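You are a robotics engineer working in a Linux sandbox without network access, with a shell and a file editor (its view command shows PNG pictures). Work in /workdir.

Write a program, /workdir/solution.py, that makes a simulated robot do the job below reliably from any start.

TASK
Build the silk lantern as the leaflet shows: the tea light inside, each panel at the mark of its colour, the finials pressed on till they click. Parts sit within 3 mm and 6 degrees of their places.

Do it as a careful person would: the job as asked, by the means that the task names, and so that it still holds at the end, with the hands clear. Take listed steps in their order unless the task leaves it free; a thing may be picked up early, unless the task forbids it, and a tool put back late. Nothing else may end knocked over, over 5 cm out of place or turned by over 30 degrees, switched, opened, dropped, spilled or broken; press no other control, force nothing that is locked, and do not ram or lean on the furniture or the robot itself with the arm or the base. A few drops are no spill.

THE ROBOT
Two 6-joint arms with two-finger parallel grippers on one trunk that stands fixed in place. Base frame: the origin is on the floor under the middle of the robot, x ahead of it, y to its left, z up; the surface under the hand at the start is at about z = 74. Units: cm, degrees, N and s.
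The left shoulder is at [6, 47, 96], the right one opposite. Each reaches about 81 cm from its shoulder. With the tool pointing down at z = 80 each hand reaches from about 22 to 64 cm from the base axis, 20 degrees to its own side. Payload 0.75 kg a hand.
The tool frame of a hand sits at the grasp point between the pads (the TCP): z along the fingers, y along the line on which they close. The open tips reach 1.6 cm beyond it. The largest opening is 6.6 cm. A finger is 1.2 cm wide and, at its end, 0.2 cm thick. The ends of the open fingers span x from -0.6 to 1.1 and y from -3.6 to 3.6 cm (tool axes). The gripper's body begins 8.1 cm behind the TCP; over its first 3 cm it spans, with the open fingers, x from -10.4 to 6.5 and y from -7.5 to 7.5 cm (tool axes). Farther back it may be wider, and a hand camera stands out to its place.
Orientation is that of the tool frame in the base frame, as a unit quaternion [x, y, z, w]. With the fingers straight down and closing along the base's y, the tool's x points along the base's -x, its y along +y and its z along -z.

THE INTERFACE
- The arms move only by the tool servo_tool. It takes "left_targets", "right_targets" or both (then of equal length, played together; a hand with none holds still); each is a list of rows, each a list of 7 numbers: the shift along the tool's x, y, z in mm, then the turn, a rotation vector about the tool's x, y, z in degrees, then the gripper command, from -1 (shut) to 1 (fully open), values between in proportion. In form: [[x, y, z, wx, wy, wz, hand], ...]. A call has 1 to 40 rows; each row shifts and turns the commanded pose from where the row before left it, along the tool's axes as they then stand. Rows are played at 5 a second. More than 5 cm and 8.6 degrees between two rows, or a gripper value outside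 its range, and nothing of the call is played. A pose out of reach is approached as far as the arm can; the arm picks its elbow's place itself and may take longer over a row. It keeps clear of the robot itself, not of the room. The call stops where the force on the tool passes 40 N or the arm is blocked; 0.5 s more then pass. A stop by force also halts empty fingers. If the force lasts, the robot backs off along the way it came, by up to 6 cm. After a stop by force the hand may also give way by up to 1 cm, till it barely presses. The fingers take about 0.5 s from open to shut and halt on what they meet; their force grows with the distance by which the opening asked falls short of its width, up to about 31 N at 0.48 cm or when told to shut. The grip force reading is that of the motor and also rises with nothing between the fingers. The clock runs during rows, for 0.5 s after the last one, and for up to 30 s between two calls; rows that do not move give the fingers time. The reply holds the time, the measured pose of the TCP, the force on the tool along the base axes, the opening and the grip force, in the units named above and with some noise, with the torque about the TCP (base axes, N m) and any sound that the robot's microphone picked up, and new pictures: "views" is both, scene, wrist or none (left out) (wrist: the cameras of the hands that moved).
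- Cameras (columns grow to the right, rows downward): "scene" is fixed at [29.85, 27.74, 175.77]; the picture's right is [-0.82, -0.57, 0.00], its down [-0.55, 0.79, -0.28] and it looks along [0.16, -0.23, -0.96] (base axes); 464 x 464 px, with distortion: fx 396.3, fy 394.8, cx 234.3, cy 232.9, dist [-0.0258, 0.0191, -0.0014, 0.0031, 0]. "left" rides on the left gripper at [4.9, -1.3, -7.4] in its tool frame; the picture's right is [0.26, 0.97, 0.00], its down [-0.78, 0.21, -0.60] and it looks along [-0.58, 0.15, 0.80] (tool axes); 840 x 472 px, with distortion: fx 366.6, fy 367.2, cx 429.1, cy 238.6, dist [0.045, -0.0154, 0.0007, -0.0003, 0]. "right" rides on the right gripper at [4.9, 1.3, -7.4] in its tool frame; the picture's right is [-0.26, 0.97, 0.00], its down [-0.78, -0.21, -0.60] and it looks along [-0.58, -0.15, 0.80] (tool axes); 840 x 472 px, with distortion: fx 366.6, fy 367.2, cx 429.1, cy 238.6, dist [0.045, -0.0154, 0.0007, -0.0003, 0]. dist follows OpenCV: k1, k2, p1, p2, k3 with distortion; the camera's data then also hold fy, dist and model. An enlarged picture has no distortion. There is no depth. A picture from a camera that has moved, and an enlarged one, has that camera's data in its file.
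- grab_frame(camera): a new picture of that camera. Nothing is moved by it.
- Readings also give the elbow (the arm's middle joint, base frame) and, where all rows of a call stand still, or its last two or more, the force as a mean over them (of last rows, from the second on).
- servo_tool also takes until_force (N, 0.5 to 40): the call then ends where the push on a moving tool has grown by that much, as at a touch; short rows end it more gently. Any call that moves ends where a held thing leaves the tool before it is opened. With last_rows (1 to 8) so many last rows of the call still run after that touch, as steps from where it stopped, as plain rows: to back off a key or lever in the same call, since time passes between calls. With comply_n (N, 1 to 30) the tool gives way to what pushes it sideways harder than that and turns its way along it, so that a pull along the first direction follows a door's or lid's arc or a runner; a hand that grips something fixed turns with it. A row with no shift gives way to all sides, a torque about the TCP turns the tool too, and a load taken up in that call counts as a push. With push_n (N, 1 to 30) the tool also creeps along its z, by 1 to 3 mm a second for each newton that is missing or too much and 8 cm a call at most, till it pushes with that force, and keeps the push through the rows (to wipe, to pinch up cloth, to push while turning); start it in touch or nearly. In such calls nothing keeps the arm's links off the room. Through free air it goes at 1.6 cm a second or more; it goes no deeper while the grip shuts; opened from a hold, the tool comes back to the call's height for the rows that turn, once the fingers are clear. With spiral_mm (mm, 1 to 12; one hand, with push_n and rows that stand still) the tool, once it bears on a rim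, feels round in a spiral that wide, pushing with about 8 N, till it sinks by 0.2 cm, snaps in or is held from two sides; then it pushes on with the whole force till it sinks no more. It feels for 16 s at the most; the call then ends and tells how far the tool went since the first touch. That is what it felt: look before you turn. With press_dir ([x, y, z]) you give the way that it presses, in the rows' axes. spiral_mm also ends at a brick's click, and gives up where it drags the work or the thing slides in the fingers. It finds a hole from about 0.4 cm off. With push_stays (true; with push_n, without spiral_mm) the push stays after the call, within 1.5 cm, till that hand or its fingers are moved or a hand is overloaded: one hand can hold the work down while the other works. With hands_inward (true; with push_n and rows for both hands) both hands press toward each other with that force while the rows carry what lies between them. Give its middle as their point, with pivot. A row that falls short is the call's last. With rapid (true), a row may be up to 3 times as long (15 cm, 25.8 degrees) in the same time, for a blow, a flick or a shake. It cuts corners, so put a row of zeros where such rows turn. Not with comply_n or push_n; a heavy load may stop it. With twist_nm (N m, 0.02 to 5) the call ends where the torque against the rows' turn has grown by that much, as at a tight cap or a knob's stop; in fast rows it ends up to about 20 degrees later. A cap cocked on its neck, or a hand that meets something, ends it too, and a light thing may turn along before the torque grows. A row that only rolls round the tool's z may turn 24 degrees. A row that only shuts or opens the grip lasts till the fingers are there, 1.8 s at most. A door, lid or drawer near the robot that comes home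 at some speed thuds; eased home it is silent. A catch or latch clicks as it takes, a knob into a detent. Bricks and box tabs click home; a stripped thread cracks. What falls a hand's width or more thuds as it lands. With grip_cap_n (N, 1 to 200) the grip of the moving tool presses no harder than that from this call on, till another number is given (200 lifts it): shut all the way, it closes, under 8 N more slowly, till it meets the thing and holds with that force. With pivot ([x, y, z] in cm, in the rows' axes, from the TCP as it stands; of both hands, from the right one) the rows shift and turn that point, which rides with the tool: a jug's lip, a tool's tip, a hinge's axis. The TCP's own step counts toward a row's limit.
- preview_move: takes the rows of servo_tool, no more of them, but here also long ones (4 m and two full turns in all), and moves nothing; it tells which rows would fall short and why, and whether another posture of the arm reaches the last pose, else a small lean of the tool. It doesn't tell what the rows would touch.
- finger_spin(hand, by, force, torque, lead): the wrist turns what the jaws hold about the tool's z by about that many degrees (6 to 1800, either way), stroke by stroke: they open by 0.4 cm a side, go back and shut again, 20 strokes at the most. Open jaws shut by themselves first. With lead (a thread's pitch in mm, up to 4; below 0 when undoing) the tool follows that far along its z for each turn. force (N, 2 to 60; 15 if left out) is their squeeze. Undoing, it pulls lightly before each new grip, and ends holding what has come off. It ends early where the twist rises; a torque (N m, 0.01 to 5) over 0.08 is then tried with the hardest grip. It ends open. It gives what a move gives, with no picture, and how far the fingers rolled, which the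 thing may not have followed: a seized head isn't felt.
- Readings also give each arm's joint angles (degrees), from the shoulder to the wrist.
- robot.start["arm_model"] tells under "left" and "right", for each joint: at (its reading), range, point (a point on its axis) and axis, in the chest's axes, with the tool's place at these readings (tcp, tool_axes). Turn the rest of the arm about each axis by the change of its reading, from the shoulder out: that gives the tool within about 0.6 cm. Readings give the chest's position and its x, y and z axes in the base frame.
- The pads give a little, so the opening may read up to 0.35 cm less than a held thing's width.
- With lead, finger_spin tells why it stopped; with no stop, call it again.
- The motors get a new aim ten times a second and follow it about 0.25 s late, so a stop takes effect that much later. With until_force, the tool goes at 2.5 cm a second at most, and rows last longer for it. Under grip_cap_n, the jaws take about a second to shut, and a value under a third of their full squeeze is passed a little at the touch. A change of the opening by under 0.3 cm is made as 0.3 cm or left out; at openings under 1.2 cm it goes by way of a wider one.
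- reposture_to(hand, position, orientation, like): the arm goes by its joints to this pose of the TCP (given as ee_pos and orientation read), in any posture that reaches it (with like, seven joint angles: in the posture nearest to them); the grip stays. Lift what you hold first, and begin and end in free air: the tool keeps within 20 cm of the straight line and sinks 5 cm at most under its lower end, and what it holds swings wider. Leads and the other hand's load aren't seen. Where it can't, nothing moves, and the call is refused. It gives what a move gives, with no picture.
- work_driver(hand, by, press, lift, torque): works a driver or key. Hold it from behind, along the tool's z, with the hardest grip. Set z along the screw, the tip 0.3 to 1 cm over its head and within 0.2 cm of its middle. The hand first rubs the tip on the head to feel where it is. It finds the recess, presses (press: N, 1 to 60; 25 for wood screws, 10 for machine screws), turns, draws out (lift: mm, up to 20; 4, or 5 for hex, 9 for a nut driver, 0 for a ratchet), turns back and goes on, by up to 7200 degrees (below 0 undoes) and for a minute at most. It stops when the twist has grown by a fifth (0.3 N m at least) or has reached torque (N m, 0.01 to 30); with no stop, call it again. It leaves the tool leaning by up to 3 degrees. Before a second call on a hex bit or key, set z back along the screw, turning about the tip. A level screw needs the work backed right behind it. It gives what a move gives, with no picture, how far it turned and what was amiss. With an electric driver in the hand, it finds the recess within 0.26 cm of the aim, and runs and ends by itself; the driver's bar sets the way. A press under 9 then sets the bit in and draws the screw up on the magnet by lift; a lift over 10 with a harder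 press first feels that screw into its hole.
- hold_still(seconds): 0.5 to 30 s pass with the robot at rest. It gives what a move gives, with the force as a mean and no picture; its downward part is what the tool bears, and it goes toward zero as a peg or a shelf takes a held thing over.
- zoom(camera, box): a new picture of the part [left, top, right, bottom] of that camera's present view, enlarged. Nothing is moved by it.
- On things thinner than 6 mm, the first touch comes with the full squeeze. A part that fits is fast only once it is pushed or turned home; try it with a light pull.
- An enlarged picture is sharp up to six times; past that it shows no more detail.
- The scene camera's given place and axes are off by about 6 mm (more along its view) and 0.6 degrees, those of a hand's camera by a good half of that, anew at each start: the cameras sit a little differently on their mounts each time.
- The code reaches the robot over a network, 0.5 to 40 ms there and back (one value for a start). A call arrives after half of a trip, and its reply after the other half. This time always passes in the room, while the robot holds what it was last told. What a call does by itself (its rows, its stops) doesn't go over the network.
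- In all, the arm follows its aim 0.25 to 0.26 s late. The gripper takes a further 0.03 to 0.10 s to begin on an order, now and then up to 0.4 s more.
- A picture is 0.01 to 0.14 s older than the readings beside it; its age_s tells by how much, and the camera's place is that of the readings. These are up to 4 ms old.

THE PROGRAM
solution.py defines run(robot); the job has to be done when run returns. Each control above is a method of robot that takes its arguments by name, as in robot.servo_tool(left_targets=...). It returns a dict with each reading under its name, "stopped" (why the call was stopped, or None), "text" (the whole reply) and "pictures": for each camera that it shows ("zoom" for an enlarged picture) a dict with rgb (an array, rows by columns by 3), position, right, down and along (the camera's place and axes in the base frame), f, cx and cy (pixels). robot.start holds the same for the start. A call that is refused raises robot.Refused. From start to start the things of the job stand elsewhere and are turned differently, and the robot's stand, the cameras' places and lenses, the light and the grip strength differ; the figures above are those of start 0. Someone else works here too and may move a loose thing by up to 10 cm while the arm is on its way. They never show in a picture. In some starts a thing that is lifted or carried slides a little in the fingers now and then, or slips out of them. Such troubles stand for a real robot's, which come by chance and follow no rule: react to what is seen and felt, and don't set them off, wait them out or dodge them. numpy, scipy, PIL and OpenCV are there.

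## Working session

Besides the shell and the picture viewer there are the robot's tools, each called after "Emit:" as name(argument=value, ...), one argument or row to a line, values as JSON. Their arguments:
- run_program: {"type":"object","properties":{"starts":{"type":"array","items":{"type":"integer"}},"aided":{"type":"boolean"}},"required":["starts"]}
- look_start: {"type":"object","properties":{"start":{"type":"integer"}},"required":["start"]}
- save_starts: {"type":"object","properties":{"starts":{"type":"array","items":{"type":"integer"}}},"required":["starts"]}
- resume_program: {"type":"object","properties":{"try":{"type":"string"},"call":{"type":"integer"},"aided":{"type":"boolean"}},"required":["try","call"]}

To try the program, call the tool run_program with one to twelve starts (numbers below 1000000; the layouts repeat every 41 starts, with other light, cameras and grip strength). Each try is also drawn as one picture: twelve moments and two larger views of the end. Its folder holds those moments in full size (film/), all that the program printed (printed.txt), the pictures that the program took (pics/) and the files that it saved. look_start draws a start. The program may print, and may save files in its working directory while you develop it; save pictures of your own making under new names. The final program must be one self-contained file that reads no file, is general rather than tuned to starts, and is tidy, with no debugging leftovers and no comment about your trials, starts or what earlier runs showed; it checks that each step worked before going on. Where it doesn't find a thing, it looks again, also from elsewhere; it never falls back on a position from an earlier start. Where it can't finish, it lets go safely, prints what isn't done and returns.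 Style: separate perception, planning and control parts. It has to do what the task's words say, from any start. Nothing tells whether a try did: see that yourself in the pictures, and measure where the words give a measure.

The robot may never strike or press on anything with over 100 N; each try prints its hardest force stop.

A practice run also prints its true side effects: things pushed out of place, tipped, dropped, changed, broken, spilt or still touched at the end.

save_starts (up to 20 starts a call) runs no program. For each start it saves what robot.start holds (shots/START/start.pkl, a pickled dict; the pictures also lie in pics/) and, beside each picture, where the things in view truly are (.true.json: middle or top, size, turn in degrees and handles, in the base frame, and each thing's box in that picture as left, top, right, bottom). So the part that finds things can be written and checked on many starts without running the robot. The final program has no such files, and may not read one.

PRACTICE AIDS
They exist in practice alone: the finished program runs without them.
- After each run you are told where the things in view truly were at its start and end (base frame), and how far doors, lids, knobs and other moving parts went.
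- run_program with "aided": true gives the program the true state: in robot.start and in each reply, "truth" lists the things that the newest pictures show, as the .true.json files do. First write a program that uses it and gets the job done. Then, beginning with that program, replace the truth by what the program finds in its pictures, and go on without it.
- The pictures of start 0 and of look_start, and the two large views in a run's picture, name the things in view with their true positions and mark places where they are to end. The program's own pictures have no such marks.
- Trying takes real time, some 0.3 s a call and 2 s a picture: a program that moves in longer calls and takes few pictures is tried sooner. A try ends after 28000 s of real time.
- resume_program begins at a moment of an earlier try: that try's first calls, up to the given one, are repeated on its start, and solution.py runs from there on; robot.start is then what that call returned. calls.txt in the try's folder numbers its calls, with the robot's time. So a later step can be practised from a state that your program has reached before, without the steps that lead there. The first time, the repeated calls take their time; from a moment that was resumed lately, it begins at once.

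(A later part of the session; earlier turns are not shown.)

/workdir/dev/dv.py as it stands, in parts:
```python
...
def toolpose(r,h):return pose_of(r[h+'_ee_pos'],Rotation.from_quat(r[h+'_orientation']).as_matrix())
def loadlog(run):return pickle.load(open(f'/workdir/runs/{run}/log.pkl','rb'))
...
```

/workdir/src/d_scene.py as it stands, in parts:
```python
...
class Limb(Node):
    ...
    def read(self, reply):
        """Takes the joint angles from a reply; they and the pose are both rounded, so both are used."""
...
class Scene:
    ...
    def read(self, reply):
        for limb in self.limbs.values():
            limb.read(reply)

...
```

```bash
cd /workdir; cat src/h_task.py
```

```text
# =============================================================================
# Task
# =============================================================================

STEPS = ("base", "light", "post", "panel", "frame", "finial")


class Builder:
    """Does the job. What is to be done next always follows from what is known of the scene."""

    def __init__(self, robot):
        self.scene = Scene(robot.start)
        self.eyes = Eyes(self.scene)
        self.planner = Planner(self.scene, self.eyes)
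        self.arms = {limb: Arm(robot, self.scene, limb) for limb in self.scene.limbs.values()}
        self.views, self.parked, self.sited = [], set(), {}
        for limb, arm in self.arms.items():
            self.eyes.view(limb, robot.start["pictures"][limb.name])
        for arm in self.arms.values():
            arm.synchronise()

    def note(self, *words):
        pass

    # ---- Moving and looking ---------------------------------------------------------------------

    def other(self, limb):
        return next(each for each in self.arms if each is not limb)

    def apart(self, limb, goal):
        """Whether the other hand is well off to its own side of a pose."""
        return (goal - self.other(limb).tool.pose())[1, 3] * limb.kinematics.side > 22

    def go(self, limb, goal, watched=False):
        """Takes a hand to a pose by a clear way, once the other hand is aside."""
        other = self.other(limb)
        if not (watched or self.apart(limb, goal)):
            self.park(other)
        self.parked.discard(limb)
        self.arms[limb].travel(self.planner.route(limb, goal, limb.gap))

    def park(self, limb):
        if limb not in self.parked:
            aside = pose_of((30, 44 * limb.kinematics.side, 102), DOWN)
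            self.arms[limb].travel(self.planner.route(limb, aside, limb.gap))
            self.parked.add(limb)

    def snap(self, limb):
        self.views = [*self.views[-11:], self.eyes.view(limb, self.arms[limb].picture())]
        return self.views[-1]

    def look(self, limbs, *things):
        """Refines the poses of things from new pictures; one that is not there is forgotten."""
        views = [self.snap(limb) for limb in limbs]
        verdicts = [[self.eyes.track(view, thing) for thing in things] for view in views]
        for thing, seen in zip(things, zip(*verdicts)):
            if False in seen and True not in seen and not thing.settled:
                if self.scene.holder(thing):
                    thing.loosen(3 * thing.slack)
                    raise Trouble(f"the {thing.name} has moved in the fingers")
                thing.forget()
                self.views = views
                raise Trouble(f"the {thing.name} is not where it was")

    def free_limbs(self):
        return [limb for limb in self.arms if not self.scene.held(limb)]

    def look_at(self, limb, points, weights):
        """Takes a picture of the weighted points from a new side, and tells how well each was seen."""
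        tool = self.planner.viewpoint(limb, points, weights, self.views)[0]
        self.arms[limb].grip(Gripper.OPEN)
        self.go(limb, tool)
        self.snap(limb)
        return self.planner.sight(limb, tool[None], points)[0]

    def search(self, things, rounds):
        """Looks around until all of these things are found, or for so many rounds."""
        points = table_grid(2., TABLE + 3).reshape(-1, 3)
        prior = np.exp(-((points[:, 0] - 46) / 22) ** 4 - ((points[:, 1] + 2) / 44) ** 4)
        unseen, hunches = np.ones(len(points)), []
        for attempt in range(rounds):
            missing = [thing for thing in things if not thing.known]
            if not missing:
                break
            interest = prior * (1 - .9 * self.eyes.bare_table()[::4, ::4].ravel())
            for hunch in hunches:
                interest += 10 * np.exp(-(norm((points - hunch)[:, :2], axis=1) / 2.5) ** 2) / np.sqrt(unseen + .01)
            for place in [thing.last_seen for thing in missing if thing.last_seen is not None]:
                interest += 10 * np.exp(-(norm((points - place)[:, :2], axis=1) / (8 + 3 * attempt)) ** 2)
            limbs = sorted(self.free_limbs(), key=lambda limb: limb in self.parked)
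            for limb in limbs:
                own = interest / (1 + np.exp(-(points[:, 1] * limb.kinematics.side + 6) / 4))
                if len(limbs) == 1 or own @ unseen > .3 * interest @ unseen:
                    for _ in range(4 if len(missing) > 8 else 2):
                        unseen *= 1 - .65 * self.look_at(limb, points, own * unseen)
            hunches = []
            for shape in dict.fromkeys(thing.shape for thing in missing):
                hunches += self.eyes.find([thing for thing in missing if thing.shape is shape], self.views)
            self.note("search", attempt, [thing.name for thing in things if not thing.known], np.round(hunches))

    def study(self, thing):
        """Finds a small part anew from near by, since from afar it is not plain how it lies."""
        centre, views = thing.centre(), []
        limb = min(self.free_limbs(), key=lambda limb: norm(limb.kinematics.shoulder - centre))
        thing.forget()
        eyes = [centre + 50 * EZ]
        for _ in range(3):
            stand = self.planner.outlook(limb, centre + .8 * np.eye(3), eyes, (17, 20, 24, 29), (45, 58, 71))
            if stand is not None:
                self.arms[limb].grip(Gripper.OPEN)
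                self.go(limb, stand)
                views.append(self.snap(limb))
                eyes.append(limb.camera.pose()[:3, 3])
        self.eyes.find([thing], views or self.views, thorough=True)
        thing.studied = thing.known
        self.note("STUDY", thing.name, centre, thing.known, thing.centre(), tilt_of(thing.pose()) / DEG, [(round(float(t.score), 2), round(tilt_of(t.pose) / DEG)) for t in self.eyes.trials[1][:5]], [(t["centre"], t["tilt"]) for t in truth_of(thing.name) if norm(t["centre"][:2] - centre[:2]) < 3][:1])

    # ---- Taking and letting go ------------------------------------------------------------------

    def close_in(self, thing, leg):
        """Brings the open fingers around a thing, looking at it on the way, and shuts them."""
        limb, arm, handling = leg.limb, self.arms[leg.limb], HANDLING[thing.kind]
        hold = leg.variant @ leg.grasp
        planned = thing.pose() @ hold
        arm.grip(handling.opening)
        self.go(limb, backed(planned, HOVER))
        try:
            for rise in (2., .7):
                self.look([limb], thing)
                drift = step_between(planned, thing.pose() @ hold)
                self.note("drift", drift[:3].round(2), (drift[3:] / DEG).round(1))
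                if norm(drift[:3]) > 1.2 or norm(drift[3:]) > 12 * DEG:
                    raise Trouble(f"the {thing.name} lies otherwise than it seemed")
                if not arm.glide(limb.above(thing.pose() @ hold, rise), carry_on=rise < 1):
                    raise Trouble("the hand met something")
            arm.reach(thing.pose() @ hold)
            arm.grip(0)
            self.note("gap", limb.gap)
            if not -.5 < limb.gap - handling.width < .35:
                thing.loosen(thing.slack)
                raise Trouble(f"the fingers missed the {thing.name}")
        except Trouble:
            arm.grip(handling.opening)
            arm.glide(backed(planned, HOVER))
            raise

    def let_go(self, limb, opening):
        arm = self.arms[limb]
        arm.grip(opening)
        arm.glide(backed(limb.tool.pose(), HOVER), speed=6)
        self.views = []

    def take(self, thing, leg):
        """Lifts a part clear of where it lies. The fingers square it up as they shut."""
        limb, lift = leg.limb, self.planner.lift(thing)
        self.close_in(thing, leg)
        local = inverse(limb.tool.pose()) @ thing.pose() @ leg.variant
        pads = pose_of((Gripper.PAD_MIDDLE, 0, Gripper.TIP - .7))
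        squared = inverse(leg.grasp)
        error = step_between(pads, local @ inverse(squared) @ pads)
        self.note("held", np.r_[error[:3] * 10, error[3:] / DEG].round(1))
        local = nudged(pads, error * (1, 0, 1, 0, 1, 0)) @ inverse(pads) @ squared
        offset = (local - pads)[:3, 3]
        thing.put(limb.tool, local, doubt((.1, .03, .1), (1, 2, 1), offset), doubt((.3, .03, .4), (2, 8, 2), offset))
        self.views = []
        self.arms[limb].glide(raised(limb.tool.pose(), lift + .5), speed=3)
        self.check_hold(thing, limb)

    def check_hold(self, thing, limb):
        if limb.gap < max(HANDLING[thing.kind].width - .5, .1):
            thing.forget()
            self.views = []
            raise Trouble(f"the {thing.name} has slipped out of the fingers")

    def slide_base(self, leg, shifts):
        base, limb, arm = self.scene.base, leg.limb, self.arms[leg.limb]
        self.close_in(base, leg)
        tool = limb.tool.pose()
        tools = [shifted(tool, shift + EZ * .3) for shift in (shifts[0], *shifts, shifts[-1])]
        arm.follow(limb.joints_for(np.array([between(a, b, part) for a, b in zip(tools, tools[1:]) for part in (.5, 1)])))
        arm.glide(shifted(tool, shifts[-1]))
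        offset = (leg.target - limb.tool.pose())[:3, 3] * (1, 1, 0)
        base.put(None, leg.target, doubt((.5, .5, .02), (.1, .1, 8), offset), base.slack)
        self.let_go(limb, Gripper.OPEN)
        self.look([limb], base)
        self.note("slid", step_between(leg.target, base.pose()))

    def site_base(self, kind):
        """Slides the base to where the arms reach it well in this step, unless it stands there already."""
        base = self.scene.base
        if kind not in self.sited or norm(step_between(self.sited[kind], base.pose()) * (1, 1, 1, 10, 10, 10)) > 2.5:
            jobs = [(thing, seat, 1 if thing.kind == kind else .5) for things in self.to_do()
                    for thing, seat in zip(things, self.seats(things)) if thing.known]
            for _ in range(2):
                plan = self.planner.sliding(jobs)
                if not plan:
                    break
                self.note("slide", plan[0].limb.name, plan[0].target[:2, 3], yaw_of(plan[0].target) / DEG, plan[0].cost)
                self.slide_base(*plan)
            self.sited = {kind: base.pose()}

    def set_down(self, thing, leg):
        """Puts a held part on the table."""
        limb, arm = leg.limb, self.arms[leg.limb]
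        self.go(limb, limb.above(leg.target @ inverse(thing.local), APPROACH + .5))
        self.check_hold(thing, limb)
        self.look([limb], thing)
        arm.hover(thing, leg.target, APPROACH, .8)
        arm.reach(raised(leg.target, .1) @ inverse(thing.local))
        self.note("down", arm.stroke((thing.pose() - leg.target)[2, 3] + .3))
        thing.put(None, nudged(leg.target, step_between(leg.target, thing.pose()) * (1, 1, 0, 0, 0, 1)),
                  doubt((.2, .2, .1), (.2, .2, 3)), doubt((.4, .4, .1), (.2, .2, 5)))
        thing.studied = leg.target[2, 2] > .75
        self.let_go(limb, HANDLING[thing.kind].opening)

    # ---- Putting in -----------------------------------------------------------------------------

    def neighbours(self, thing, seat):
        """The posts between which a panel goes, or the frame onto which a finial goes."""
        near = {"panel": self.scene.posts, "finial": [self.scene.frame]}.get(thing.kind, ())
        return [each for each in near if self.scene.is_seated(each) and norm((each.local - seat)[:2, 3]) < 8]

    def mouth(self, thing, seat):
        """The pose at which a part first meets the lantern."""
        pose, posts = raised(self.scene.base.pose() @ seat, HANDLING[thing.kind].entry), self.neighbours(thing, seat)
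        if len(posts) < 2:
            return pose
        grooves = [carry(inverse(pose) @ post.pose(), [carry(quarter, (.9, 0, POST_HEIGHT * (post.pose()[2, 2] > 0)))
                                                       for quarter in QUARTERS]) for post in posts]
        a, b = (points[norm(points, axis=1).argmin()] for points in grooves)
        return pose @ flat_pose(*(a + b)[:2] / 2, 0, np.arctan((a - b)[1] / (a - b)[0]))

    def watch(self, thing, limbs, seat):
        """Measures a held part against its seat."""
        self.check_hold(thing, limbs[-1])
        self.look(limbs, self.scene.base, *self.neighbours(thing, seat), thing)

    def jostle(self, thing, seat):
        """After a touch, the lantern and the part in the fingers may lie a little otherwise."""
        self.scene.base.loosen(doubt((.08, .08, 0), (0, 0, .5)))
        for neighbour in self.neighbours(thing, seat):
            neighbour.loosen(.05 * neighbour.slack)
        thing.loosen(.05 * thing.slack)

    def post_watch(self, thing, limb, seat, used):
        """Sets the free hand where its camera sees a part go in from a new side, if that can be done."""
        watcher, mouth = self.other(limb), self.mouth(thing, seat)
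        tools = [raised(mouth, height) @ inverse(thing.local) for height in (0, 5, -HANDLING[thing.kind].entry)]
        rim = thing.shape.point[thing.shape.point[:, 2] < 2.5]
        stand = None if thing.kind == "light" else self.planner.outlook(
            watcher, carry(raised(mouth, 1.), rim[::len(rim) // 20]), [(tools[0] @ limb.camera.local)[:3, 3], *used],
            (19, 24, 30), (25, 38, 50), [(Gripper.boxes(limb.gap), tool) for tool in tools])
        if stand is None:
            self.park(watcher)
            return []
        self.note("watch", stand[:3, 3], stand[:3, 2])
        if norm(stand - watcher.tool.pose()) > 1e-6:
            self.arms[watcher].grip(Gripper.OPEN)
            self.go(watcher, stand)
        return [watcher]

    def thread(self, thing, limbs, seat):
        """One attempt to start a held part on its rods, in its grooves or in its recess."""
        arm, handling = self.arms[limbs[-1]], HANDLING[thing.kind]
        arm.hover(thing, self.mouth(thing, seat), 1.3)
        self.watch(thing, limbs, seat)
        mouth = self.mouth(thing, seat)
        left = arm.home_in(thing, mouth, handling.play)
        free = arm.limb.force[2]
        for depth in (left + .15, .2, .2, .2, .2):
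            arm.stroke(depth)
            error, resisted = step_between(mouth, thing.pose()), arm.limb.force[2] > free + 4.5
            self.note("thread", np.r_[error[:3] * 10, error[3:] / DEG].round(1), arm.limb.force, free)
            if resisted or error[2] < -.28:
                break
        self.jostle(thing, seat)
        if error[2] > (-.38 if resisted else -.28):
            return False
        depth = min(.9, handling.entry - .1)
        arm.stroke(max(depth + error[2], .05))
        self.watch(thing, limbs, seat)
        error = step_between(self.mouth(thing, seat), thing.pose())
        self.note("entered", np.r_[error[:3] * 10, error[3:] / DEG].round(1), arm.limb.force)
        return error[2] < -.55 * depth and norm(error[:2]) < .3 and norm(error[3:5]) < 3 * DEG

    def lower(self, thing, limbs, seat):
        """Lowers a started part onto its seat, and tells whether it has got there."""
        arm, entry = self.arms[limbs[-1]], HANDLING[thing.kind].entry
        for _ in range(3):
            goal = raised(self.mouth(thing, seat), -entry)
            height = (thing.pose() - goal)[2, 3]
            for k, rest in enumerate(np.linspace(height, .5, 1 + int((height + .5) / 1.8))[1:]):
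                arm.glide(raised(goal, rest) @ inverse(thing.local), speed=3, carry_on=k > 0, until_force=25)
                error = step_between(raised(goal, rest), thing.pose())
                self.note("down", np.r_[error[:3] * 10, error[3:] / DEG].round(1), arm.limb.force)
                if error[2] > .8:
                    break
            free = arm.limb.force[2]
            for _ in range(6):
                height = (thing.pose() - goal)[2, 3]
                if height < -.15 or arm.limb.force[2] > free + 6:
                    break
                arm.stroke(np.clip(height, .2, .5))
            self.jostle(thing, seat)
            self.watch(thing, limbs, seat)
            error = step_between(self.scene.base.pose() @ seat, thing.pose())
            self.note("lowered", np.r_[error[:3] * 10, error[3:] / DEG].round(1), arm.limb.force)
            if error[2] < (.4 if thing.kind == "finial" else .2):
                return True
        return False

    def insert(self, thing, limbs, seat):
        """One attempt to bring a held part onto its seat. If it fails, the part is lifted clear again."""
        arm, seated = self.arms[limbs[-1]], False
        arm.clicked = False
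        try:
            seated = self.thread(thing, limbs, seat) and self.lower(thing, limbs, seat)
        except Trouble:
            if not arm.clicked:
                raise
        finally:
            if not (seated or arm.clicked):
                depth = (self.mouth(thing, seat) - thing.pose())[2, 3]
                arm.glide(raised(arm.limb.tool.pose(), depth + APPROACH + .5), speed=3)
        return seated or arm.clicked

    def put_in(self, thing, limb, seat):
        """Takes a held part to its seat and lets go of it there."""
        arm, handling, used = self.arms[limb], HANDLING[thing.kind], []
        for _ in range(4):
            limbs = [*self.post_watch(thing, limb, seat, used), limb]
            for height in sorted({max(ROD_TOP + 1 - seat[2, 3] - handling.entry, APPROACH + .5), APPROACH + .5}, reverse=True):
                self.go(limb, limb.above(self.mouth(thing, seat) @ inverse(thing.local), height), watched=True)
                self.watch(thing, limbs, seat)
            if any(self.insert(thing, limbs, seat) for _ in range(3)):
                break
            used += [watcher.camera.pose()[:3, 3] for watcher in limbs[:-1]]
        else:
            raise Trouble(f"the {thing.name} does not go in")
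        if thing.kind == "finial":
            for _ in range(2):
                arm.press()
            thing.settled = True
        self.jostle(thing, seat)
        self.eyes.seat(thing, seat)
        self.let_go(limb, handling.opening)
        self.look(limbs, self.scene.base, *self.neighbours(thing, seat), thing)
        self.note("RESULT", arm.clicked, thing.name, np.array(self.scene.offset(thing, seat)) / (.1, DEG), [(t["centre"], t["yaw"], t["tilt"]) for t in truth_of(thing.name) if norm(t["centre"][:2] - thing.centre()[:2]) < 3][:1])

    # ---- The leaflet ----------------------------------------------------------------------------

    def advance(self, things, seat):
        """Carries one of several like parts to a seat, or to a stop on the way there."""
        scene, plans = self.scene, []
        for thing in [thing for thing in things if thing.parent] or things:
            with suppress(Trouble):
                plans.append((self.planner.carrying(thing, [scene.base.pose() @ seat]), thing))
        if not plans:
            self.sited = {}
            raise Trouble(f"no way to bring a {things[0].name} to its place")
        leg, thing = min(plans, key=lambda plan: plan[0].cost)
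        self.note("PLAN", thing.name, thing.centre(), leg.limb.name, "tilt", np.arcsin(leg.grasp[0, 2]) / -DEG, leg.grasp[:3, 3], leg.goal, leg.cost)
        if not scene.holder(thing):
            self.take(thing, leg)
            leg = self.planner.carrying(thing, [scene.base.pose() @ seat])
        if leg.goal is None:
            self.set_down(thing, leg)
        else:
            self.put_in(thing, leg.limb, inverse(scene.base.pose()) @ leg.target)

    def to_do(self):
        """The parts that are not in place, step by step as the leaflet names them."""
        loose = [thing for thing in self.scene.things if not self.scene.is_seated(thing)]
        return [step for kind in STEPS[1:] if (step := [thing for thing in loose if thing.kind == kind])]

    def seats(self, things):
        """The seats for some like parts: a panel's is at its mark, and of the others the farthest come first."""
        scene, kind = self.scene, things[0].kind
        if kind != "panel":
            return sorted(scene.free_seats(kind), key=lambda seat: -(scene.base.pose() @ seat)[:2, 3] @ (1, 1))
        colours = self.eyes.mark_colours()
        return [SEATS[kind][colours.index(panel.name.split()[0])] for panel in things if colours]

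    def step(self, things):
        """Does the next bit of a step of the leaflet."""
        scene, kind = self.scene, things[0].kind
        for thing in scene.things:
            thing.settled |= STEPS.index(thing.kind) < STEPS.index(kind) and thing is not scene.base
        holding = [thing for thing in things if scene.holder(thing)]
        self.search([scene.base] + ([] if holding else things), 4)
        things = [thing for thing in things if thing.known and not scene.is_seated(thing)]
        if not (scene.base.known and things):
            raise Trouble(f"the {kind if scene.base.known else 'base'} is not to be found")
        if kind == "panel":
            things = [min(things, key=lambda panel: (not panel.parent, panel.centre()[0]))]
        if not self.seats(things):
            self.inspect()
            raise Trouble("the colours of the marks are in doubt")
        if not holding:
            self.site_base(kind)
            for thing in things:
                if thing.shape.round and not thing.studied:
                    return self.study(thing)
        return self.advance(things, self.seats(things)[0])

    def inspect(self):
        """Looks the lantern over from both sides."""
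        scene = self.scene
        points = carry(scene.base.pose(), [seat[:3, 3] for kind in ("panel", "finial") for seat in SEATS[kind]])
        for limb in self.free_limbs():
            self.look_at(limb, points, np.ones(len(points)))
            for thing in (scene.base, *filter(scene.is_seated, scene.things)):
                self.eyes.track(self.views[-1], thing)

    def build(self):
        """Works till all is in place or too much has gone wrong."""
        scene, troubles = self.scene, 0
        with suppress(Trouble):
            self.search([scene.base, scene.frame, *scene.panels.values(), scene.light, *scene.posts, *scene.finials], 4)
        for _ in range(70):
            self.note("CHECKPOINT")
            if not self.to_do() or troubles > 8:
                break
            before = sum(map(len, self.to_do()))
            try:
                self.step(self.to_do()[0])
                if not self.to_do():
                    self.inspect()
            except Trouble as trouble:
                print(f"Trouble: {trouble}")
                self.note("TROUBLE", trouble)
                troubles += 1
            if sum(map(len, self.to_do())) < before:
                troubles = 0

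    def finish(self):
        """Puts down what is still held, takes the hands away and tells what is not done."""
        for limb in self.arms:
            with suppress(Trouble):
                for thing in self.scene.held(limb):
                    self.set_down(thing, self.planner.carrying(thing, self.planner.stops(thing)))
            with suppress(Trouble):
                self.park(limb)
        left = [thing.name for step in self.to_do() for thing in step]
        print("Not in place: " + ", ".join(left) if left else "The lantern is built.")
```

```bash
cd /workdir; cat dev/dv.py; cat tmp/j.py; tail -n 25 runs/026_start5/notes.txt | cut -c1-260; tail -n 22 runs/026_start2/notes.txt | cut -c1-260
```

```text
import sys,pickle,json,time,os
for f in sorted(os.listdir('/workdir/src')):
    if f.endswith('.py') and f[0] in os.environ.get('PARTS','abcdefgh'): exec(compile(open('/workdir/src/'+f).read(),'/workdir/src/'+f,'exec'))
np.set_printoptions(precision=3,suppress=True,linewidth=220)
def pic(p): return p if 'rgb' in p else {**p,'rgb':np.ascontiguousarray((cv2.imread(p['file']) if 'file' in p else cv2.imdecode(p['png'],1))[:,:,::-1])}
def campose(p):
    u,_,v=np.linalg.svd(np.array([p['right'],p['down'],p['along']]).T);return pose_of(p['position'],u@v)
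def toolpose(r,h):return pose_of(r[h+'_ee_pos'],Rotation.from_quat(r[h+'_orientation']).as_matrix())
def loadlog(run):return pickle.load(open(f'/workdir/runs/{run}/log.pkl','rb'))
def loadstart(s):return pickle.load(open(f'/workdir/shots/{s}/start.pkl','rb'))
def truth(s):
    T={}
    for c in('scene','left','right'):
        for t in json.load(open(f'/workdir/shots/{s%41}/pics/000_{c}.true.json'))['things']:T[(t['name'],tuple(t['centre']))]=t
    return list(T.values())
def dots(im,px,hits,z=1):
    for p,h in zip(px,hits):cv2.circle(im,tuple(np.round(((p+.5)*z-.5)*16).astype(int).tolist()),14,(0,255,0) if h>.4 else (0,0,255),-1,cv2.LINE_AA,4)
def sheet(ims,cols,out,scale=1):
    ims=list(ims);ims+=[ims[0]*0]*(-len(ims)%cols);im=np.vstack([np.hstack(ims[i:i+cols]) for i in range(0,len(ims),cols)])
    cv2.imwrite(out,im if scale==1 else cv2.resize(im,None,fx=scale,fy=scale,interpolation=cv2.INTER_AREA))
def label(im,s,y=16):cv2.putText(im,s,(4,y),0,.55,(0,0,0),3);cv2.putText(im,s,(4,y),0,.55,(255,255,0),1)
def true_pose(t,shape):
    """rough pose from a truth entry (tilt direction unknown)"""
    c=np.array(t['centre'],float);n=t['name'];yaw=t['yaw']*DEG
    if 'board' in n:return flat_pose(c[0],c[1],74,yaw+np.pi/2)
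    z={'base':74,'post':c[2]-4.75,'panel':c[2]-4.5,'frame':c[2]-.4,'finial':c[2]-1.05,'light':c[2]-1.9}[n.split()[-1]]
    return flat_pose(c[0],c[1],z,yaw)
def seed(scene,T):
    left={'post':list(scene.posts),'finial':list(scene.finials)}
    for t in T:
        n=t['name'];k=n.split()[-1]
        if t['tilt']>5:continue
        th={'lantern base':scene.base,'post board':scene.boards[0],'panel board':scene.boards[1],'battery tea light':scene.light,'lantern top frame':scene.frame}.get(n)
        if th is None:th=scene.panels[n.split()[0]] if k=='panel' else left[k].pop()
        th.put(None,true_pose(t,th.shape),doubt((.05,.05,.03),(1.5,1.5,.5) if k=='panel' else (.1,.1,.5)),doubt(.2,2))
exec(open('/workdir/dev/rec.py').read())
def last_state(run,n=None):
    ns=sorted(int(f[6:-4]) for f in os.listdir('/workdir/runs/'+run) if f.startswith('state_'));return restore('/workdir/runs/%s/state_%d.pkl'%(run,ns[-1] if n is None else ns[n]))
exec(open('/workdir/dev/dv.py').read())
run,side,lo,hi=sys.argv[1],sys.argv[2],int(sys.argv[3]),int(sys.argv[4])
L=loadlog(run);K=Kinematics(side);cmd=None;prev=None
for n,(name,kw,r) in enumerate(L[:hi+1]):
    j=K.from_readings(r[side+'_joint angles']);p=toolpose(r,side)
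    if name=='reposture_to' and kw['hand']==side:cmd=pose_of(kw['position'],Rotation.from_quat(kw['orientation']).as_matrix())
    if name=='servo_tool' and side+'_targets' in kw:
        c0=cmd
        for row in kw[side+'_targets']:cmd=cmd@pose_of(np.array(row[:3])/10,turn(np.array(row[3:6])*DEG))
        if n>=lo:
            a=(p[:3,3]-K.shoulder)*(1,1,0);a/=norm(a);B=np.array([a,np.cross(EZ,a),EZ])
            print(n,len(kw[side+'_targets']),'cmd',(10*B@(cmd-c0)[:3,3]).round(1),'got',(10*B@(p-prev[0])[:3,3]).round(1),'dJ',((j-prev[1])/DEG).round(1),'lag',((K.solve(cmd)-j)/DEG).round(2),'F',(B@r[side+'_wrist_force']).round(0))
    prev=p,j
print(j/DEG,K.wrist(p))
       ~~~~~~~~~^^^^^^^^^^^^^^^^^^^^^
  File "solution.py", line 2348, in played
    c,j=s.command,s.limb.joints;r=play(s,commands,**o)
                                  ~~~~^^^^^^^^^^^^^^^^
  File "solution.py", line 1700, in play
    self.synchronise()
    ~~~~~~~~~~~~~~~~^^
  File "solution.py", line 1671, in synchronise
    self.scene.read(self.robot.reposture_to(
                    ~~~~~~~~~~~~~~~~~~~~~~~^
        hand=self.limb.name, position=pose[:3, 3].tolist(),
        ^^^^^^^^^^^^^^^^^^^^^^^^^^^^^^^^^^^^^^^^^^^^^^^^^^^
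        orientation=Rotation.from_matrix(pose[:3, :3]).as_quat().tolist(),
        ^^^^^^^^^^^^^^^^^^^^^^^^^^^^^^^^^^^^^^^^^^^^^^^^^^^^^^^^^^^^^^^^^^
        like=kinematics.to_readings(self.command).tolist()))
        ^^^^^^^^^^^^^^^^^^^^^^^^^^^^^^^^^^^^^^^^^^^^^^^^^^^
  File "solution.py", line 2293, in call
    t=time.time(); rep=getattr(s.r,name)(**kw); rep['real']=time.time()-t; s.inside+=rep['real']; s.keep(name,kw,rep); s.npic+=len(rep.get('pictures',{}))
                       ~~~~~~~~~~~~~~~~~^^^^^^
    return self._answer()
           ~~~~~~~~~~~~^^
Refused: it found no way there; nothing moved
                                  ~~~~^^^^^^^^^^^^^^^^
  File "solution.py", line 1700, in play
    self.synchronise()
    ~~~~~~~~~~~~~~~~^^
  File "solution.py", line 1671, in synchronise
    self.scene.read(self.robot.reposture_to(
                    ~~~~~~~~~~~~~~~~~~~~~~~^
        hand=self.limb.name, position=pose[:3, 3].tolist(),
        ^^^^^^^^^^^^^^^^^^^^^^^^^^^^^^^^^^^^^^^^^^^^^^^^^^^
        orientation=Rotation.from_matrix(pose[:3, :3]).as_quat().tolist(),
        ^^^^^^^^^^^^^^^^^^^^^^^^^^^^^^^^^^^^^^^^^^^^^^^^^^^^^^^^^^^^^^^^^^
        like=kinematics.to_readings(self.command).tolist()))
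        ^^^^^^^^^^^^^^^^^^^^^^^^^^^^^^^^^^^^^^^^^^^^^^^^^^^
  File "solution.py", line 2293, in call
    t=time.time(); rep=getattr(s.r,name)(**kw); rep['real']=time.time()-t; s.inside+=rep['real']; s.keep(name,kw,rep); s.npic+=len(rep.get('pictures',{}))
                       ~~~~~~~~~~~~~~~~~^^^^^^
    return self._answer()
           ~~~~~~~~~~~~^^
Refused: it found no way there; nothing moved
```

```bash
cd /workdir; cat dev/replay.py dev/rstat.py; ls runs | tail -n 12; df -h /workdir | tail -n 1; du -sh runs
```

```text
# replay.py out kinds run... : perception over the logged insertions
exec(open('/workdir/dev/dv.py').read())
if os.environ.get('PATCH'):exec(os.environ['PATCH'])
out,kinds,*runs=sys.argv[1:];R=[]
def fresh(b):
    sh={'base':base_shape(),'light':light_shape(),'post':post_shape(),'frame':frame_shape(),'finial':finial_shape()}
    for t in b.scene.things:t.shape=sh.get(t.kind) or panel_shape(t.name.split()[0])
for run in runs:
    L=loadlog(run);notes={}
    for l in open(f'/workdir/runs/{run}/notes.txt'):
        w=l.split()
        if w and w[0].isdigit():notes.setdefault(int(w[0]),[]).append(w[2:])
    cps=sorted(int(f[6:-4]) for f in os.listdir('/workdir/runs/'+run) if f.startswith('state_'))
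    for n0,n1 in zip(cps,cps[1:]):
        if n0>int(os.environ.get('MAXN',2000)):break
        plan=[w for w in notes[n0] if w[0]=='PLAN'];words=[w[0] for n in range(n0+1,n1+1) for w in notes.get(n,[])]
        if not plan or 'thread' not in words or 'held' not in words:continue
        txt=' '.join(plan[0]);c=np.array(txt[txt.index('[')+1:txt.index(']')].split(),float)
        if not any(k in txt.split('[')[0] for k in kinds.split(',')):continue
        b=restore(f'/workdir/runs/{run}/state_{n0}.pkl');fresh(b);sc=b.scene
        th=min(sc.known(),key=lambda t:norm(t.centre()-c));limb=sc.limbs['left' if ' left ' in txt else 'right'];H=HANDLING[th.kind];att=None;pend=[]
        def seat():
            loc=inverse(sc.base.pose())@th.pose();S=np.array([s@y for s in SEATS[th.kind] for y in th.shape.symmetries])
            return min(S,key=lambda s:norm((s-loc)[:2,3])*3+norm((s-loc)[:3,:3]))
        def err():e=step_between(b.mouth(th,seat()),th.pose());return np.r_[e[:3]*10,e[3:]/DEG]
        for n in range(n0+1,n1+1):
            rep=L[n][2];sc.read(rep);ws=[w[0] for w in notes.get(n,[])]
            if 'RESULT' in ws or (sc.holder(th) and limb.gap>H.width+.6):break
            for name,p in rep['pictures'].items():
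                if name in sc.limbs:
                    v=b.eyes.view(sc.limbs[name],pic(p))
                    if sc.holder(th) and pend:b.jostle(th,seat());pend=[]
                    for t in ([sc.base,*b.neighbours(th,seat()),th] if sc.holder(th) else [th]):b.eyes.track(v,t)
            if 'held' in ws:
                tool=limb.tool.pose();var,g=min(((y,g) for y in th.shape.symmetries for g,_ in H.grasps),key=lambda p:norm((th.pose()@p[0]@p[1]-tool)*[3,3,3,1]))
                b.close_in=b.check_hold=lambda *a:0;b.arms[limb].glide=lambda *a,**k:0;b.take(th,Leg(limb,var,g,None,None,0))
            if 'thread' in ws or 'down' in ws:pend=[1]
            if 'thread' in ws:
                e=err()
                if att is None or att['n']<n-1:att=dict(run=run,kind=th.kind,first=n,es=[],entered=None,lowered=None);R.append(att)
                att['n']=n;att['es'].append(e)
            for k in('entered','lowered'):
                if k in ws and att:att[k]=err()
pickle.dump(R,open(out,'wb'))
import pickle,sys,numpy as np
np.set_printoptions(precision=1,suppress=True,linewidth=200)
for f in sys.argv[1:]:
    R=[r for g in f.split('+') for r in pickle.load(open(g,'rb'))];print(f)
    for k in('post','panel','frame','finial'):
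        A=[r for r in R if r['kind']==k]
        if not A:continue
        at=lambda r:min(r['es'],key=lambda e:abs(e[2]+.8))
        ok=[r for r in A if r['entered'] is not None];no=[r for r in A if r['entered'] is None];rms=lambda v:np.sqrt(np.mean(np.square(v))) if len(v) else 0
        h=lambda e:np.hypot(*e[:2])
        print('  %s ok %d no %d | at mouth ok %.2f no %.2f | entered %.2f (max %.1f) tilt %.2f lowered %.2f z %.2f | stop z %.1f +- %.1f'%(k,len(ok),len(no),rms([h(at(r)) for r in ok]),rms([h(at(r)) for r in no]),rms([h(r['entered']) for r in ok]),max(h(r['entered']) for r in ok),rms([h(r['entered'][3:]) for r in ok]),rms([h(r['lowered']) for r in ok if r['lowered'] is not None]),np.std([r['lowered'][2] for r in ok if r['lowered'] is not None]),np.mean([r['es'][-1][2] for r in no] or [0]),np.std([r['es'][-1][2] for r in no] or [0])))
024_start0
024_start5
025_start1025
025_start1031
025_start1040
026_start0
026_start15
026_start1532
026_start2
026_start2510
026_start5
026_start6
/dev/vda        252G   19G   63G  24% /
18G	runs
```

```bash
cd /workdir; cat > tmp/k1.py <<'E'
exec(open('/workdir/dev/dv.py').read())
for run,ns in (('026_start5',None),('026_start2',None),('026_start6',[54,55,56]),('026_start15',[870,871,872])):
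    L=loadlog(run);ns=ns or range(len(L)-3,len(L));print(run)
    for n in ns:
        name,kw,r=L[n];print(n,name,{k:(len(v) if 'targets' in k else v) for k,v in kw.items()},'t',r['t'])
        for h in('left','right'):print('    ',h,r[h+'_ee_pos'],r[h+'_joint angles'],r[h+'_elbow'],r[h+'_wrist_force'],toolpose(r,h)[:3,2])
        print('    ',[l for l in r['text'].split('\n') if not l.startswith(('t:','left','right','chest'))])
E
python tmp/k1.py; python tmp/j.py 026_start5 left 50 70; python tmp/j.py 026_start5 right 50 70; grep -n -B6 -m1 Traceback runs/026_start5/notes.txt | cut -c1-200; grep -n -B6 -m1 Traceback runs/026_start2/notes.txt | cut -c1-200
```

```text
026_start5
59 servo_tool {'left_targets': 1, 'views': 'wrist'} t 162.1
     left [26.27, 24.05, 82.86] [67.2, 12.9, 0.0, 129.5, -39.2, 50.8, 68.2] [10.8, 35.5, 123.9] [-0.4, -0.7, 1.9] [ 0.416  0.274 -0.867]
     right [29.67, -42.91, 102.59] [4.5, -22.8, 0.0, 119.5, 6.5, 82.6, 7.8] [-0.1, -47.5, 126.0] [1.9, -0.5, 0.3] [ 0.004  0.112 -0.994]
     []
60 servo_tool {'left_targets': 2} t 163.2
     left [26.26, 24.08, 82.84] [67.2, 12.9, 0.0, 129.5, -39.2, 50.8, 68.2] [10.88, 35.48, 123.91] [0.2, -0.1, 1.8] [ 0.418  0.273 -0.867]
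     right [29.67, -42.9, 102.6] [4.5, -22.8, 0.0, 119.5, 6.5, 82.6, 7.8] [-0.1, -47.5, 126.0] [1.6, 0.9, -0.1] [ 0.004  0.112 -0.994]
     []
61 servo_tool {'left_targets': 40} t 166.5
     left [21.2, 28.9, 79.96] [51.9, 10.2, 0.0, 136.2, -3.1, 45.5, 83.9] [12.91, 38.21, 124.5] [3.5, -4.5, -3.4] [-0.096  0.186 -0.978]
     right [29.66, -42.9, 102.61] [4.5, -22.8, 0.0, 119.5, 6.5, 82.6, 7.8] [-0.1, -47.5, 126.0] [0.5, -0.5, -0.2] [ 0.004  0.114 -0.994]
     []
026_start2
574 servo_tool {'right_targets': 2} t 844.5
     left [45.78, 26.23, 86.99] [31.5, 28.1, 0.0, 87.6, -9.6, 69.4, -46.3] [22.5, 36.9, 119.7] [2.6, -1.2, -3.6] [ 0.011  0.175 -0.985]
     right [19.99, -3.67, 96.2] [87.6, 5.6, 0.0, 119.3, -72.5, 39.6, 122.2] [6.42, -38.2, 125.31] [0.6, -0.1, 0.8] [ 0.629  0.498 -0.598]
     []
575 servo_tool {'right_targets': 40} t 852.9
     left [45.87, 26.15, 87.24] [31.6, 27.9, 0.0, 87.4, -9.5, 69.4, -46.3] [22.41, 36.9, 119.7] [2.8, -2.1, -3.4] [ 0.016  0.171 -0.985]
     right [26.06, -9.49, 92.86] [70.0, 12.4, 0.0, 145.9, -159.5, 60.0, 4.4] [10.21, -35.49, 124.01] [-1.7, -4.4, 2.9] [ 0.605  0.779 -0.163]
     []
576 servo_tool {'right_targets': 3} t 853.6
     left [45.88, 26.14, 87.26] [31.6, 27.8, 0.0, 87.4, -9.5, 69.4, -46.3] [22.41, 36.9, 119.7] [2.8, -1.9, -2.8] [ 0.016  0.171 -0.985]
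     right [26.06, -9.47, 92.86] [70.0, 12.5, 0.0, 145.8, -159.5, 60.1, 4.4] [10.21, -35.42, 124.01] [-1.8, -3.0, 3.7] [ 0.605  0.779 -0.163]
     []
026_start6
54 servo_tool {'left_targets': 29} t 155.2
     left [27.55, 22.19, 83.66] [59.9, 5.4, 0.0, 135.1, -36.8, 31.2, 2.2] [10.39, 39.39, 125.3] [1.0, -1.0, 3.9] [ 0.381 -0.038 -0.924]
     right [48.18, -9.98, 100.63] [41.3, 26.6, 0.0, 65.1, -0.1, 66.5, 120.3] [20.09, -34.6, 120.11] [0.0, -1.3, 0.0] [ 0.277  0.243 -0.93 ]
     []
55 reposture_to {'hand': 'left', 'position': [27.555443008472395, 22.184258588035217, 83.65694574905254], 'orientation': [0.6820584932793151, 0.7049116798592953, 0.12123057563555391, 0.15231179492924757], 'like': [59.908082275116705, 5.350424313894456, 0.0, 135.20953154157803, -36.77377459399472, 31.230800564926884, 2.2141777713179804]} t 156.0
     left [27.53, 22.21, 83.64] [59.9, 5.4, 0.0, 135.2, -36.7, 31.2, 2.2] [10.39, 39.39, 125.3] [-0.5, 0.3, 2.6] [ 0.378 -0.038 -0.925]
     right [48.18, -9.98, 100.63] [41.3, 26.6, 0.0, 65.1, -0.1, 66.5, 120.3] [20.09, -34.6, 120.11] [-0.9, -0.1, -0.4] [ 0.277  0.243 -0.93 ]
     []
56 servo_tool {'left_targets': 2} t 157.4
     left [27.52, 22.24, 83.62] [59.9, 5.4, 0.0, 135.2, -36.7, 31.2, 2.2] [10.39, 39.39, 125.3] [-0.4, 0.4, 2.4] [ 0.379 -0.037 -0.925]
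     right [48.18, -9.98, 100.63] [41.3, 26.6, 0.0, 65.1, -0.1, 66.5, 120.3] [20.09, -34.6, 120.11] [-0.5, -0.7, 0.1] [ 0.277  0.243 -0.93 ]
     []
026_start15
870 servo_tool {'right_targets': 28} t 1319.0
     left [36.78, 4.32, 88.37] [52.3, 36.7, 0.0, 69.3, 5.4, 71.2, -43.0] [19.91, 28.99, 116.5] [3.1, -2.4, -3.0] [-0.038 -0.096 -0.995]
     right [31.09, -44.04, 105.87] [7.2, -20.8, 0.0, 111.5, -0.6, 88.3, 6.2] [0.9, -47.59, 126.21] [5.6, 0.6, 3.4] [ 0.022 -0.006 -1.   ]
     []
871 reposture_to {'hand': 'right', 'position': [31.096831907194044, -44.037453422053446, 105.86856253214285], 'orientation': [-0.008804539391906707, 0.9999026375611364, -0.003851312751751718, 0.010117453951827478], 'like': [7.185941908604095, -20.929056555184363, 0.0, 111.50221264775834, -0.5734432777987243, 88.3267167684406, 6.188185454924637]} t 1319.8
     left [36.79, 4.31, 88.39] [52.3, 36.7, 0.0, 69.3, 5.4, 71.2, -43.0] [19.91, 28.99, 116.5] [2.1, -2.7, -2.6] [-0.038 -0.096 -0.995]
     right [31.08, -44.05, 105.82] [7.2, -20.9, 0.0, 111.6, -0.6, 88.2, 6.2] [0.9, -47.59, 126.21] [-0.6, -0.5, 0.9] [ 0.022 -0.008 -1.   ]
     []
872 servo_tool {'left_targets': 2} t 1321.7
     left [36.79, 4.32, 88.44] [52.3, 36.6, 0.0, 69.2, 5.4, 71.2, -43.0] [19.89, 29.1, 116.51] [1.9, -3.3, -2.1] [-0.04  -0.098 -0.994]
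     right [31.09, -44.06, 105.76] [7.2, -20.8, 0.0, 111.6, -0.6, 88.2, 6.2] [0.9, -47.59, 126.21] [-0.9, 0.0, 0.6] [ 0.02  -0.008 -1.   ]
     []
50 2 cmd [0. 0. 0.] got [-0.1  0.2 -1.1] dJ [ 0.   0.   0.2  0.  -0.3  0.2] lag [-0.   -0.6  -0.11 -0.02  0.23  0.03] F [-5.  1.  2.]
51 40 cmd [-55.  -77.5  16.7] got [-56.9 -73.7   1.2] dJ [ -8.  -11.5  21.    0.4  -9.2  -8.4] lag [-0.38 -3.1   0.66 -0.39 -0.36 -0.08] F [ 9.  3. -3.]
52 4 cmd [-5.3 -5.4 -0.4] got [-6.3 -5.3 -0.3] dJ [-0.7 -1.1  2.   0.  -0.9 -0.8] lag [-0.34 -2.85  0.21 -0.39 -0.14  0.06] F [ 9.  2. -3.]
53 2 cmd [-0.7 -1.4 -1.9] got [ 0.1 -0.  -0.3] dJ [ 0.  -0.1  0.2  0.  -0.4  0. ] lag [-0.47 -2.73  0.4  -0.51 -0.2   0.23] F [ 8.  3. -2.]
54 2 cmd [0. 0. 0.] got [-0.3 -4.8  0.3] dJ [-0.4 -0.1  0.1 -0.4  0.   0. ] lag [-0.07 -2.63  0.3  -0.11 -0.2   0.23] F [ 8. -0. -2.]
55 5 cmd [ 2.3 -2.4 50.4] got [ 1.3 -1.7 46.7] dJ [-0.2 -4.  -3.1  0.   6.7 -0.1] lag [-0.09 -2.56 -0.56 -0.1   0.28  0.05] F [-1. -0. -5.]
56 1 cmd [0. 0. 0.] got [ 0.1 -0.1  0.5] dJ [0. 0. 0. 0. 0. 0.] lag [-0.09 -2.56 -0.56 -0.1   0.28  0.05] F [-0.  1. -4.]
57 2 cmd [0. 0. 0.] got [ 0.3 -0.1  0.6] dJ [ 0.  -0.1 -0.1  0.   0.   0. ] lag [-0.09 -2.46 -0.46 -0.1   0.28  0.05] F [ 1.  0. -4.]
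58 33 cmd [-161.3  -39.1  -81.1] got [-155.7  -40.3  -59.5] dJ [-24.9 -12.9  42.4  42.4 -15.5  50.2] lag [ 0.1  -0.5   0.49  0.12 -0.2   0.07] F [1. 1. 2.]
59 1 cmd [0. 0. 0.] got [-0.1 -0.  -0.1] dJ [0.  0.  0.1 0.  0.  0. ] lag [ 0.1  -0.5   0.39  0.12 -0.2   0.07] F [ 0. -1.  2.]
60 2 cmd [0. 0. 0.] got [-0.3  0.1 -0.2] dJ [0. 0. 0. 0. 0. 0.] lag [ 0.1  -0.5   0.39  0.12 -0.2   0.07] F [0. 0. 2.]
61 40 cmd [-27.1  73.2   6. ] got [-69.5  -7.8 -28.8] dJ [ 15.3  -2.7   6.7 -36.1  -5.3 -15.7] lag [ 40.16  -8.56  16.98 -93.98 -12.7  -41.66] F [ 6. -0. -3.]
[-51.9  10.2 136.2   3.1  45.5 -83.9] [ 17.129 -21.826   3.515]
[  4.5 -22.8 119.5   6.5  82.6   7.8] [23.578  1.826 26.48 ]
10-47 t135.2 reach [-1.3  0.7 -3. ]
11-48 t136.1 reach [-0.7  0.5 -0.8]
12-49 t137.0 reach [0.2 0.  1.3]
13-50 t138.1 gap 0.53
14-56 t152.5   fit base m 0.86 seen 2101 like 0.76 sur 2 [ 5.3 -0.6  0.9 -0.1  0.1  2.5]
15-56 t152.5 slid [ 0.53 -0.05  0.01 -0.    0.    0.04]
16:Traceback (most recent call last):
609-569 t838.6 reach [-1.9  0.2 -6.2]
610-570 t839.5 reach [-0.9 -0.3 -2.9]
611-571 t840.4 reach [ 0.1 -0.3 -0. ]
612-572 t841.5 gap 0.17
613-572 t841.5 held [-0.4  0.3 -0.4  0.4 -0.2  0.1]
614-573 t843.2 watch [ 26.28 -10.29  87.86] [ 0.62  0.76 -0.19]
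615:Traceback (most recent call last):
```

```bash
cd /workdir; python tmp/j.py 026_start2 right 573 577; python tmp/j.py 026_start6 left 52 57;python tmp/j.py 026_start15 right 868 872; python - <<'E'
exec(open('/workdir/dev/dv.py').read())
for run,n in(('026_start5',61),('026_start6',54),('026_start15',870)):
    L=loadlog(run);r=L[n][2];print(run,L[n-1][2]['t'],r['t'],[k for k in r if k not in('pictures','truth')]);print(r['text'][-700:])
print(json.dumps(L[0][2]['arm_model']['left'])[:1500])
E
grep -rl preview --include=*.txt --include=*.py . | head
```

```text
574 2 cmd [0. 0. 0.] got [0. 0. 0.] dJ [0. 0. 0. 0. 0. 0.] lag [ 0.09 -0.7  -0.5   0.    0.03 -0.4 ] F [ 0. -1.  1.]
575 40 cmd [-20.2 -81.1 -57.5] got [-22.7 -81.  -33.4] dJ [ -17.6    6.8   26.6  -87.    20.4 -117.8] lag [ 0.04  5.33 -0.9  -1.43  5.38  2.3 ] F [-5. -1.  3.]
576 3 cmd [ -1.5   0.8 -22.7] got [0.2 0.1 0. ] dJ [ 0.   0.1 -0.1  0.   0.1  0. ] lag [ 0.04 10.76 -1.04 -2.44 10.23  4.43] F [-3.  0.  4.]
[  70.    12.5  145.8 -159.5   60.1    4.4] [ 7.951 21.952  0.129]
52 1 cmd [0. 0. 0.] got [-0.2 -0.  -0.2] dJ [ 0.   0.   0.1  0.  -0.1  0. ] lag [ 0.36  4.23  2.34 -5.45 -4.52  7.01] F [1. 1. 3.]
53 2 cmd [0. 0. 0.] got [-0.7  0.1 -0.7] dJ [0.  0.1 0.1 0.  0.  0. ] lag [ 0.36  4.13  2.24 -5.45 -4.52  7.01] F [-0. -0.  2.]
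54 29 cmd [ 12.5 -71.3 -34. ] got [ 13.  -70.  -32.5] dJ [ -39.9    3.2    1.9   78.6  -12.5 -125. ] lag [-0.27  4.91  1.86  7.74 -5.22 -9.45] F [1. 0. 4.]
56 2 cmd [0. 0. 0.] got [-0.3  0.1 -0.2] dJ [0. 0. 0. 0. 0. 0.] lag [-0.01 -0.05  0.01  0.07  0.03 -0.01] F [-1. -0.  2.]
57 5 cmd [ -3.3  -1.5 -29.5] got [ -2.7  -0.4 -29.4] dJ [-0.1  5.1  1.5  7.4 -5.  -8.6] lag [-0.17 -0.2   0.26  0.44 -0.22 -0.85] F [1. 1. 3.]
[-60.   10.5 136.7  44.1  26.2 -10.8] [ 13.804 -23.877   3.205]
870 28 cmd [-173.6 -363.8  140.2] got [-169.4 -362.7  147. ] dJ [-19.7 -71.8  42.7 -78.8   1.7 -67.1] lag [-0.73 -1.72  9.17  0.12 -9.05 -0.46] F [ 6. -0.  3.]
[  7.2 -20.8 111.6  -0.6  88.2   6.2] [24.689  3.096 29.755]
026_start5 163.2 166.5 ['stopped', 'text', 't', 'left_ee_pos', 'left_orientation', 'left_wrist_force', 'left_torque', 'left_finger_gap', 'left_grasp_force', 'left_joint angles', 'left_elbow', 'left hand out of reach, approached as far as the arm can', 'right_ee_pos', 'right_orientation', 'right_wrist_force', 'right_torque', 'right_finger_gap', 'right_grasp_force', 'right_joint angles', 'right_elbow', "left joints allow a turn about the tool's z of", 'chest position', 'chest axes', 'real']
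ce: 0.1
left_joint angles: [51.9, 10.2, 0.0, 136.2, -3.1, 45.5, 83.9]
left_elbow: [12.91, 38.21, 124.5]
left hand out of reach, approached as far as the arm can: row 13 (row 13: the arm would meet the robot's body; short by 0.4 cm and 6.0 degrees)
right_ee_pos: [29.66, -42.9, 102.61]
right_orientation: [0.036, 0.998, 0.057, 0.0]
right_wrist_force: [0.5, -0.5, -0.2]
right_torque: [-0.01, 0.0, 0.01]
right_finger_gap: 6.6
right_grasp_force: 0.1
right_joint angles: [4.5, -22.8, 0.0, 119.5, 6.5, 82.6, 7.8]
right_elbow: [-0.1, -47.5, 126.0]
left joints allow a turn about the tool's z of: [50.0, 0.0]
chest position: [0.01, 0.02, 96.01]
chest axes: [[1.0, 0.0, 0.0], [0.0, 1.0, 0.0], [0.0, 0.0, 1.0]]
026_start6 148.7 155.2 ['stopped', 'text', 't', 'left_ee_pos', 'left_orientation', 'left_wrist_force', 'left_torque', 'left_finger_gap', 'left_grasp_force', 'left_joint angles', 'left_elbow', 'right_ee_pos', 'right_orientation', 'right_wrist_force', 'right_torque', 'right_finger_gap', 'right_grasp_force', 'right_joint angles', 'right_elbow', "left joints allow a turn about the tool's z of", 'chest position', 'chest axes', 'real']
on: [0.682, 0.705, 0.121, 0.153]
left_wrist_force: [1.0, -1.0, 3.9]
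left_torque: [0.16, 0.02, 0.03]
left_finger_gap: 5.4
left_grasp_force: 0.1
left_joint angles: [59.9, 5.4, 0.0, 135.1, -36.8, 31.2, 2.2]
left_elbow: [10.39, 39.39, 125.3]
right_ee_pos: [48.18, -9.98, 100.63]
right_orientation: [0.625, 0.757, 0.185, 0.03]
right_wrist_force: [0.0, -1.3, 0.0]
right_torque: [-0.02, 0.03, -0.02]
right_finger_gap: 6.6
right_grasp_force: 0.0
right_joint angles: [41.3, 26.6, 0.0, 65.1, -0.1, 66.5, 120.3]
right_elbow: [20.09, -34.6, 120.11]
left joints allow a turn about the tool's z of: [170.0, -170.0]
chest position: [0.03, -0.0, 95.99]
chest axes: [[1.0, 0.0, 0.0], [0.0, 1.0, 0.0], [0.0, 0.0, 1.0]]
026_start15 1312.7 1319.0 ['stopped', 'text', 't', 'left_ee_pos', 'left_orientation', 'left_wrist_force', 'left_torque', 'left_finger_gap', 'left_grasp_force', 'left_joint angles', 'left_elbow', 'right_ee_pos', 'right_orientation', 'right_wrist_force', 'right_torque', 'right_finger_gap', 'right_grasp_force', 'right_joint angles', 'right_elbow', "right joints allow a turn about the tool's z of", 'chest position', 'chest axes', 'real']
[0.728, 0.684, -0.047, 0.022]
left_wrist_force: [3.1, -2.4, -3.0]
left_torque: [-0.11, -0.04, -0.01]
left_finger_gap: 2.38
left_grasp_force: 0.1
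left_joint angles: [52.3, 36.7, 0.0, 69.3, 5.4, 71.2, -43.0]
left_elbow: [19.91, 28.99, 116.5]
right_ee_pos: [31.09, -44.04, 105.87]
right_orientation: [-0.009, 1.0, -0.003, 0.011]
right_wrist_force: [5.6, 0.6, 3.4]
right_torque: [0.02, 0.17, 0.02]
right_finger_gap: 6.6
right_grasp_force: 0.0
right_joint angles: [7.2, -20.8, 0.0, 111.5, -0.6, 88.3, 6.2]
right_elbow: [0.9, -47.59, 126.21]
right joints allow a turn about the tool's z of: [160.0, -180.0]
chest position: [-0.0, 0.01, 96.01]
chest axes: [[1.0, 0.0, 0.0], [0.0, 1.0, 0.0], [0.0, 0.0, 1.0]]
{"at": [60.48, 17.73, 0.0, 61.79, 0.03, 101.12, 60.38], "range": [[-175.0, 175.0], [-104.0, 70.0], [0.0, 0.0], [2.0, 178.0], [-175.0, 175.0], [-105.0, 126.0], [-175.0, 175.0]], "point": [[6.0, 47.0, -4.81], [6.0, 47.0, 0.0], [6.0, 47.0, 0.0], [13.3, 34.11, 26.76], [22.99, 17.0, 30.4], [27.83, 8.44, 32.22], [27.77, 8.54, 21.74]], "axis": [[0.0, 0.0, -1.0], [0.8702, 0.4927, 0.0], [0.0, 0.0, 0.0], [0.8702, 0.4927, 0.0], [-0.4845, 0.8557, -0.1818], [0.8702, 0.4926, -0.0004], [0.0059, -0.0096, 0.9999]], "slides": [false, false, false, false, false, false, false], "tcp": [27.72, 8.63, 12.24], "tool_axes": [[-1.0, 0.0011, 0.0052], [0.0011, 1.0, 0.0096], [-0.0051, 0.0096, -0.9999]]}
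./tmp/exp6.py
./tmp/exp1.py
./runs/011_start20/calls.txt
./runs/011_start20/solution.py
./runs/005_start0/calls.txt
./runs/005_start0/solution.py
```

```bash
cd /workdir; ls runs/026_start5 | grep -v -E "^(raw|fit|state)" ; ls runs/026_start5/film; tail -n 5 runs/026_start5/calls.txt | cut -c1-400
```

```text
calls.txt
film
film.png
log.pkl
notes.txt
pics
printed.txt
solution.py
00_0s.png
01_14s.png
02_19s.png
03_31s.png
04_41s.png
05_53s.png
06_85s.png
07_96s.png
08_119s.png
09_137s.png
10_147s.png
11_167s.png
57 154.2 s servo_tool
58 161.4 s servo_tool
59 162.1 s servo_tool
60 163.2 s servo_tool
61 166.5 s servo_tool
```

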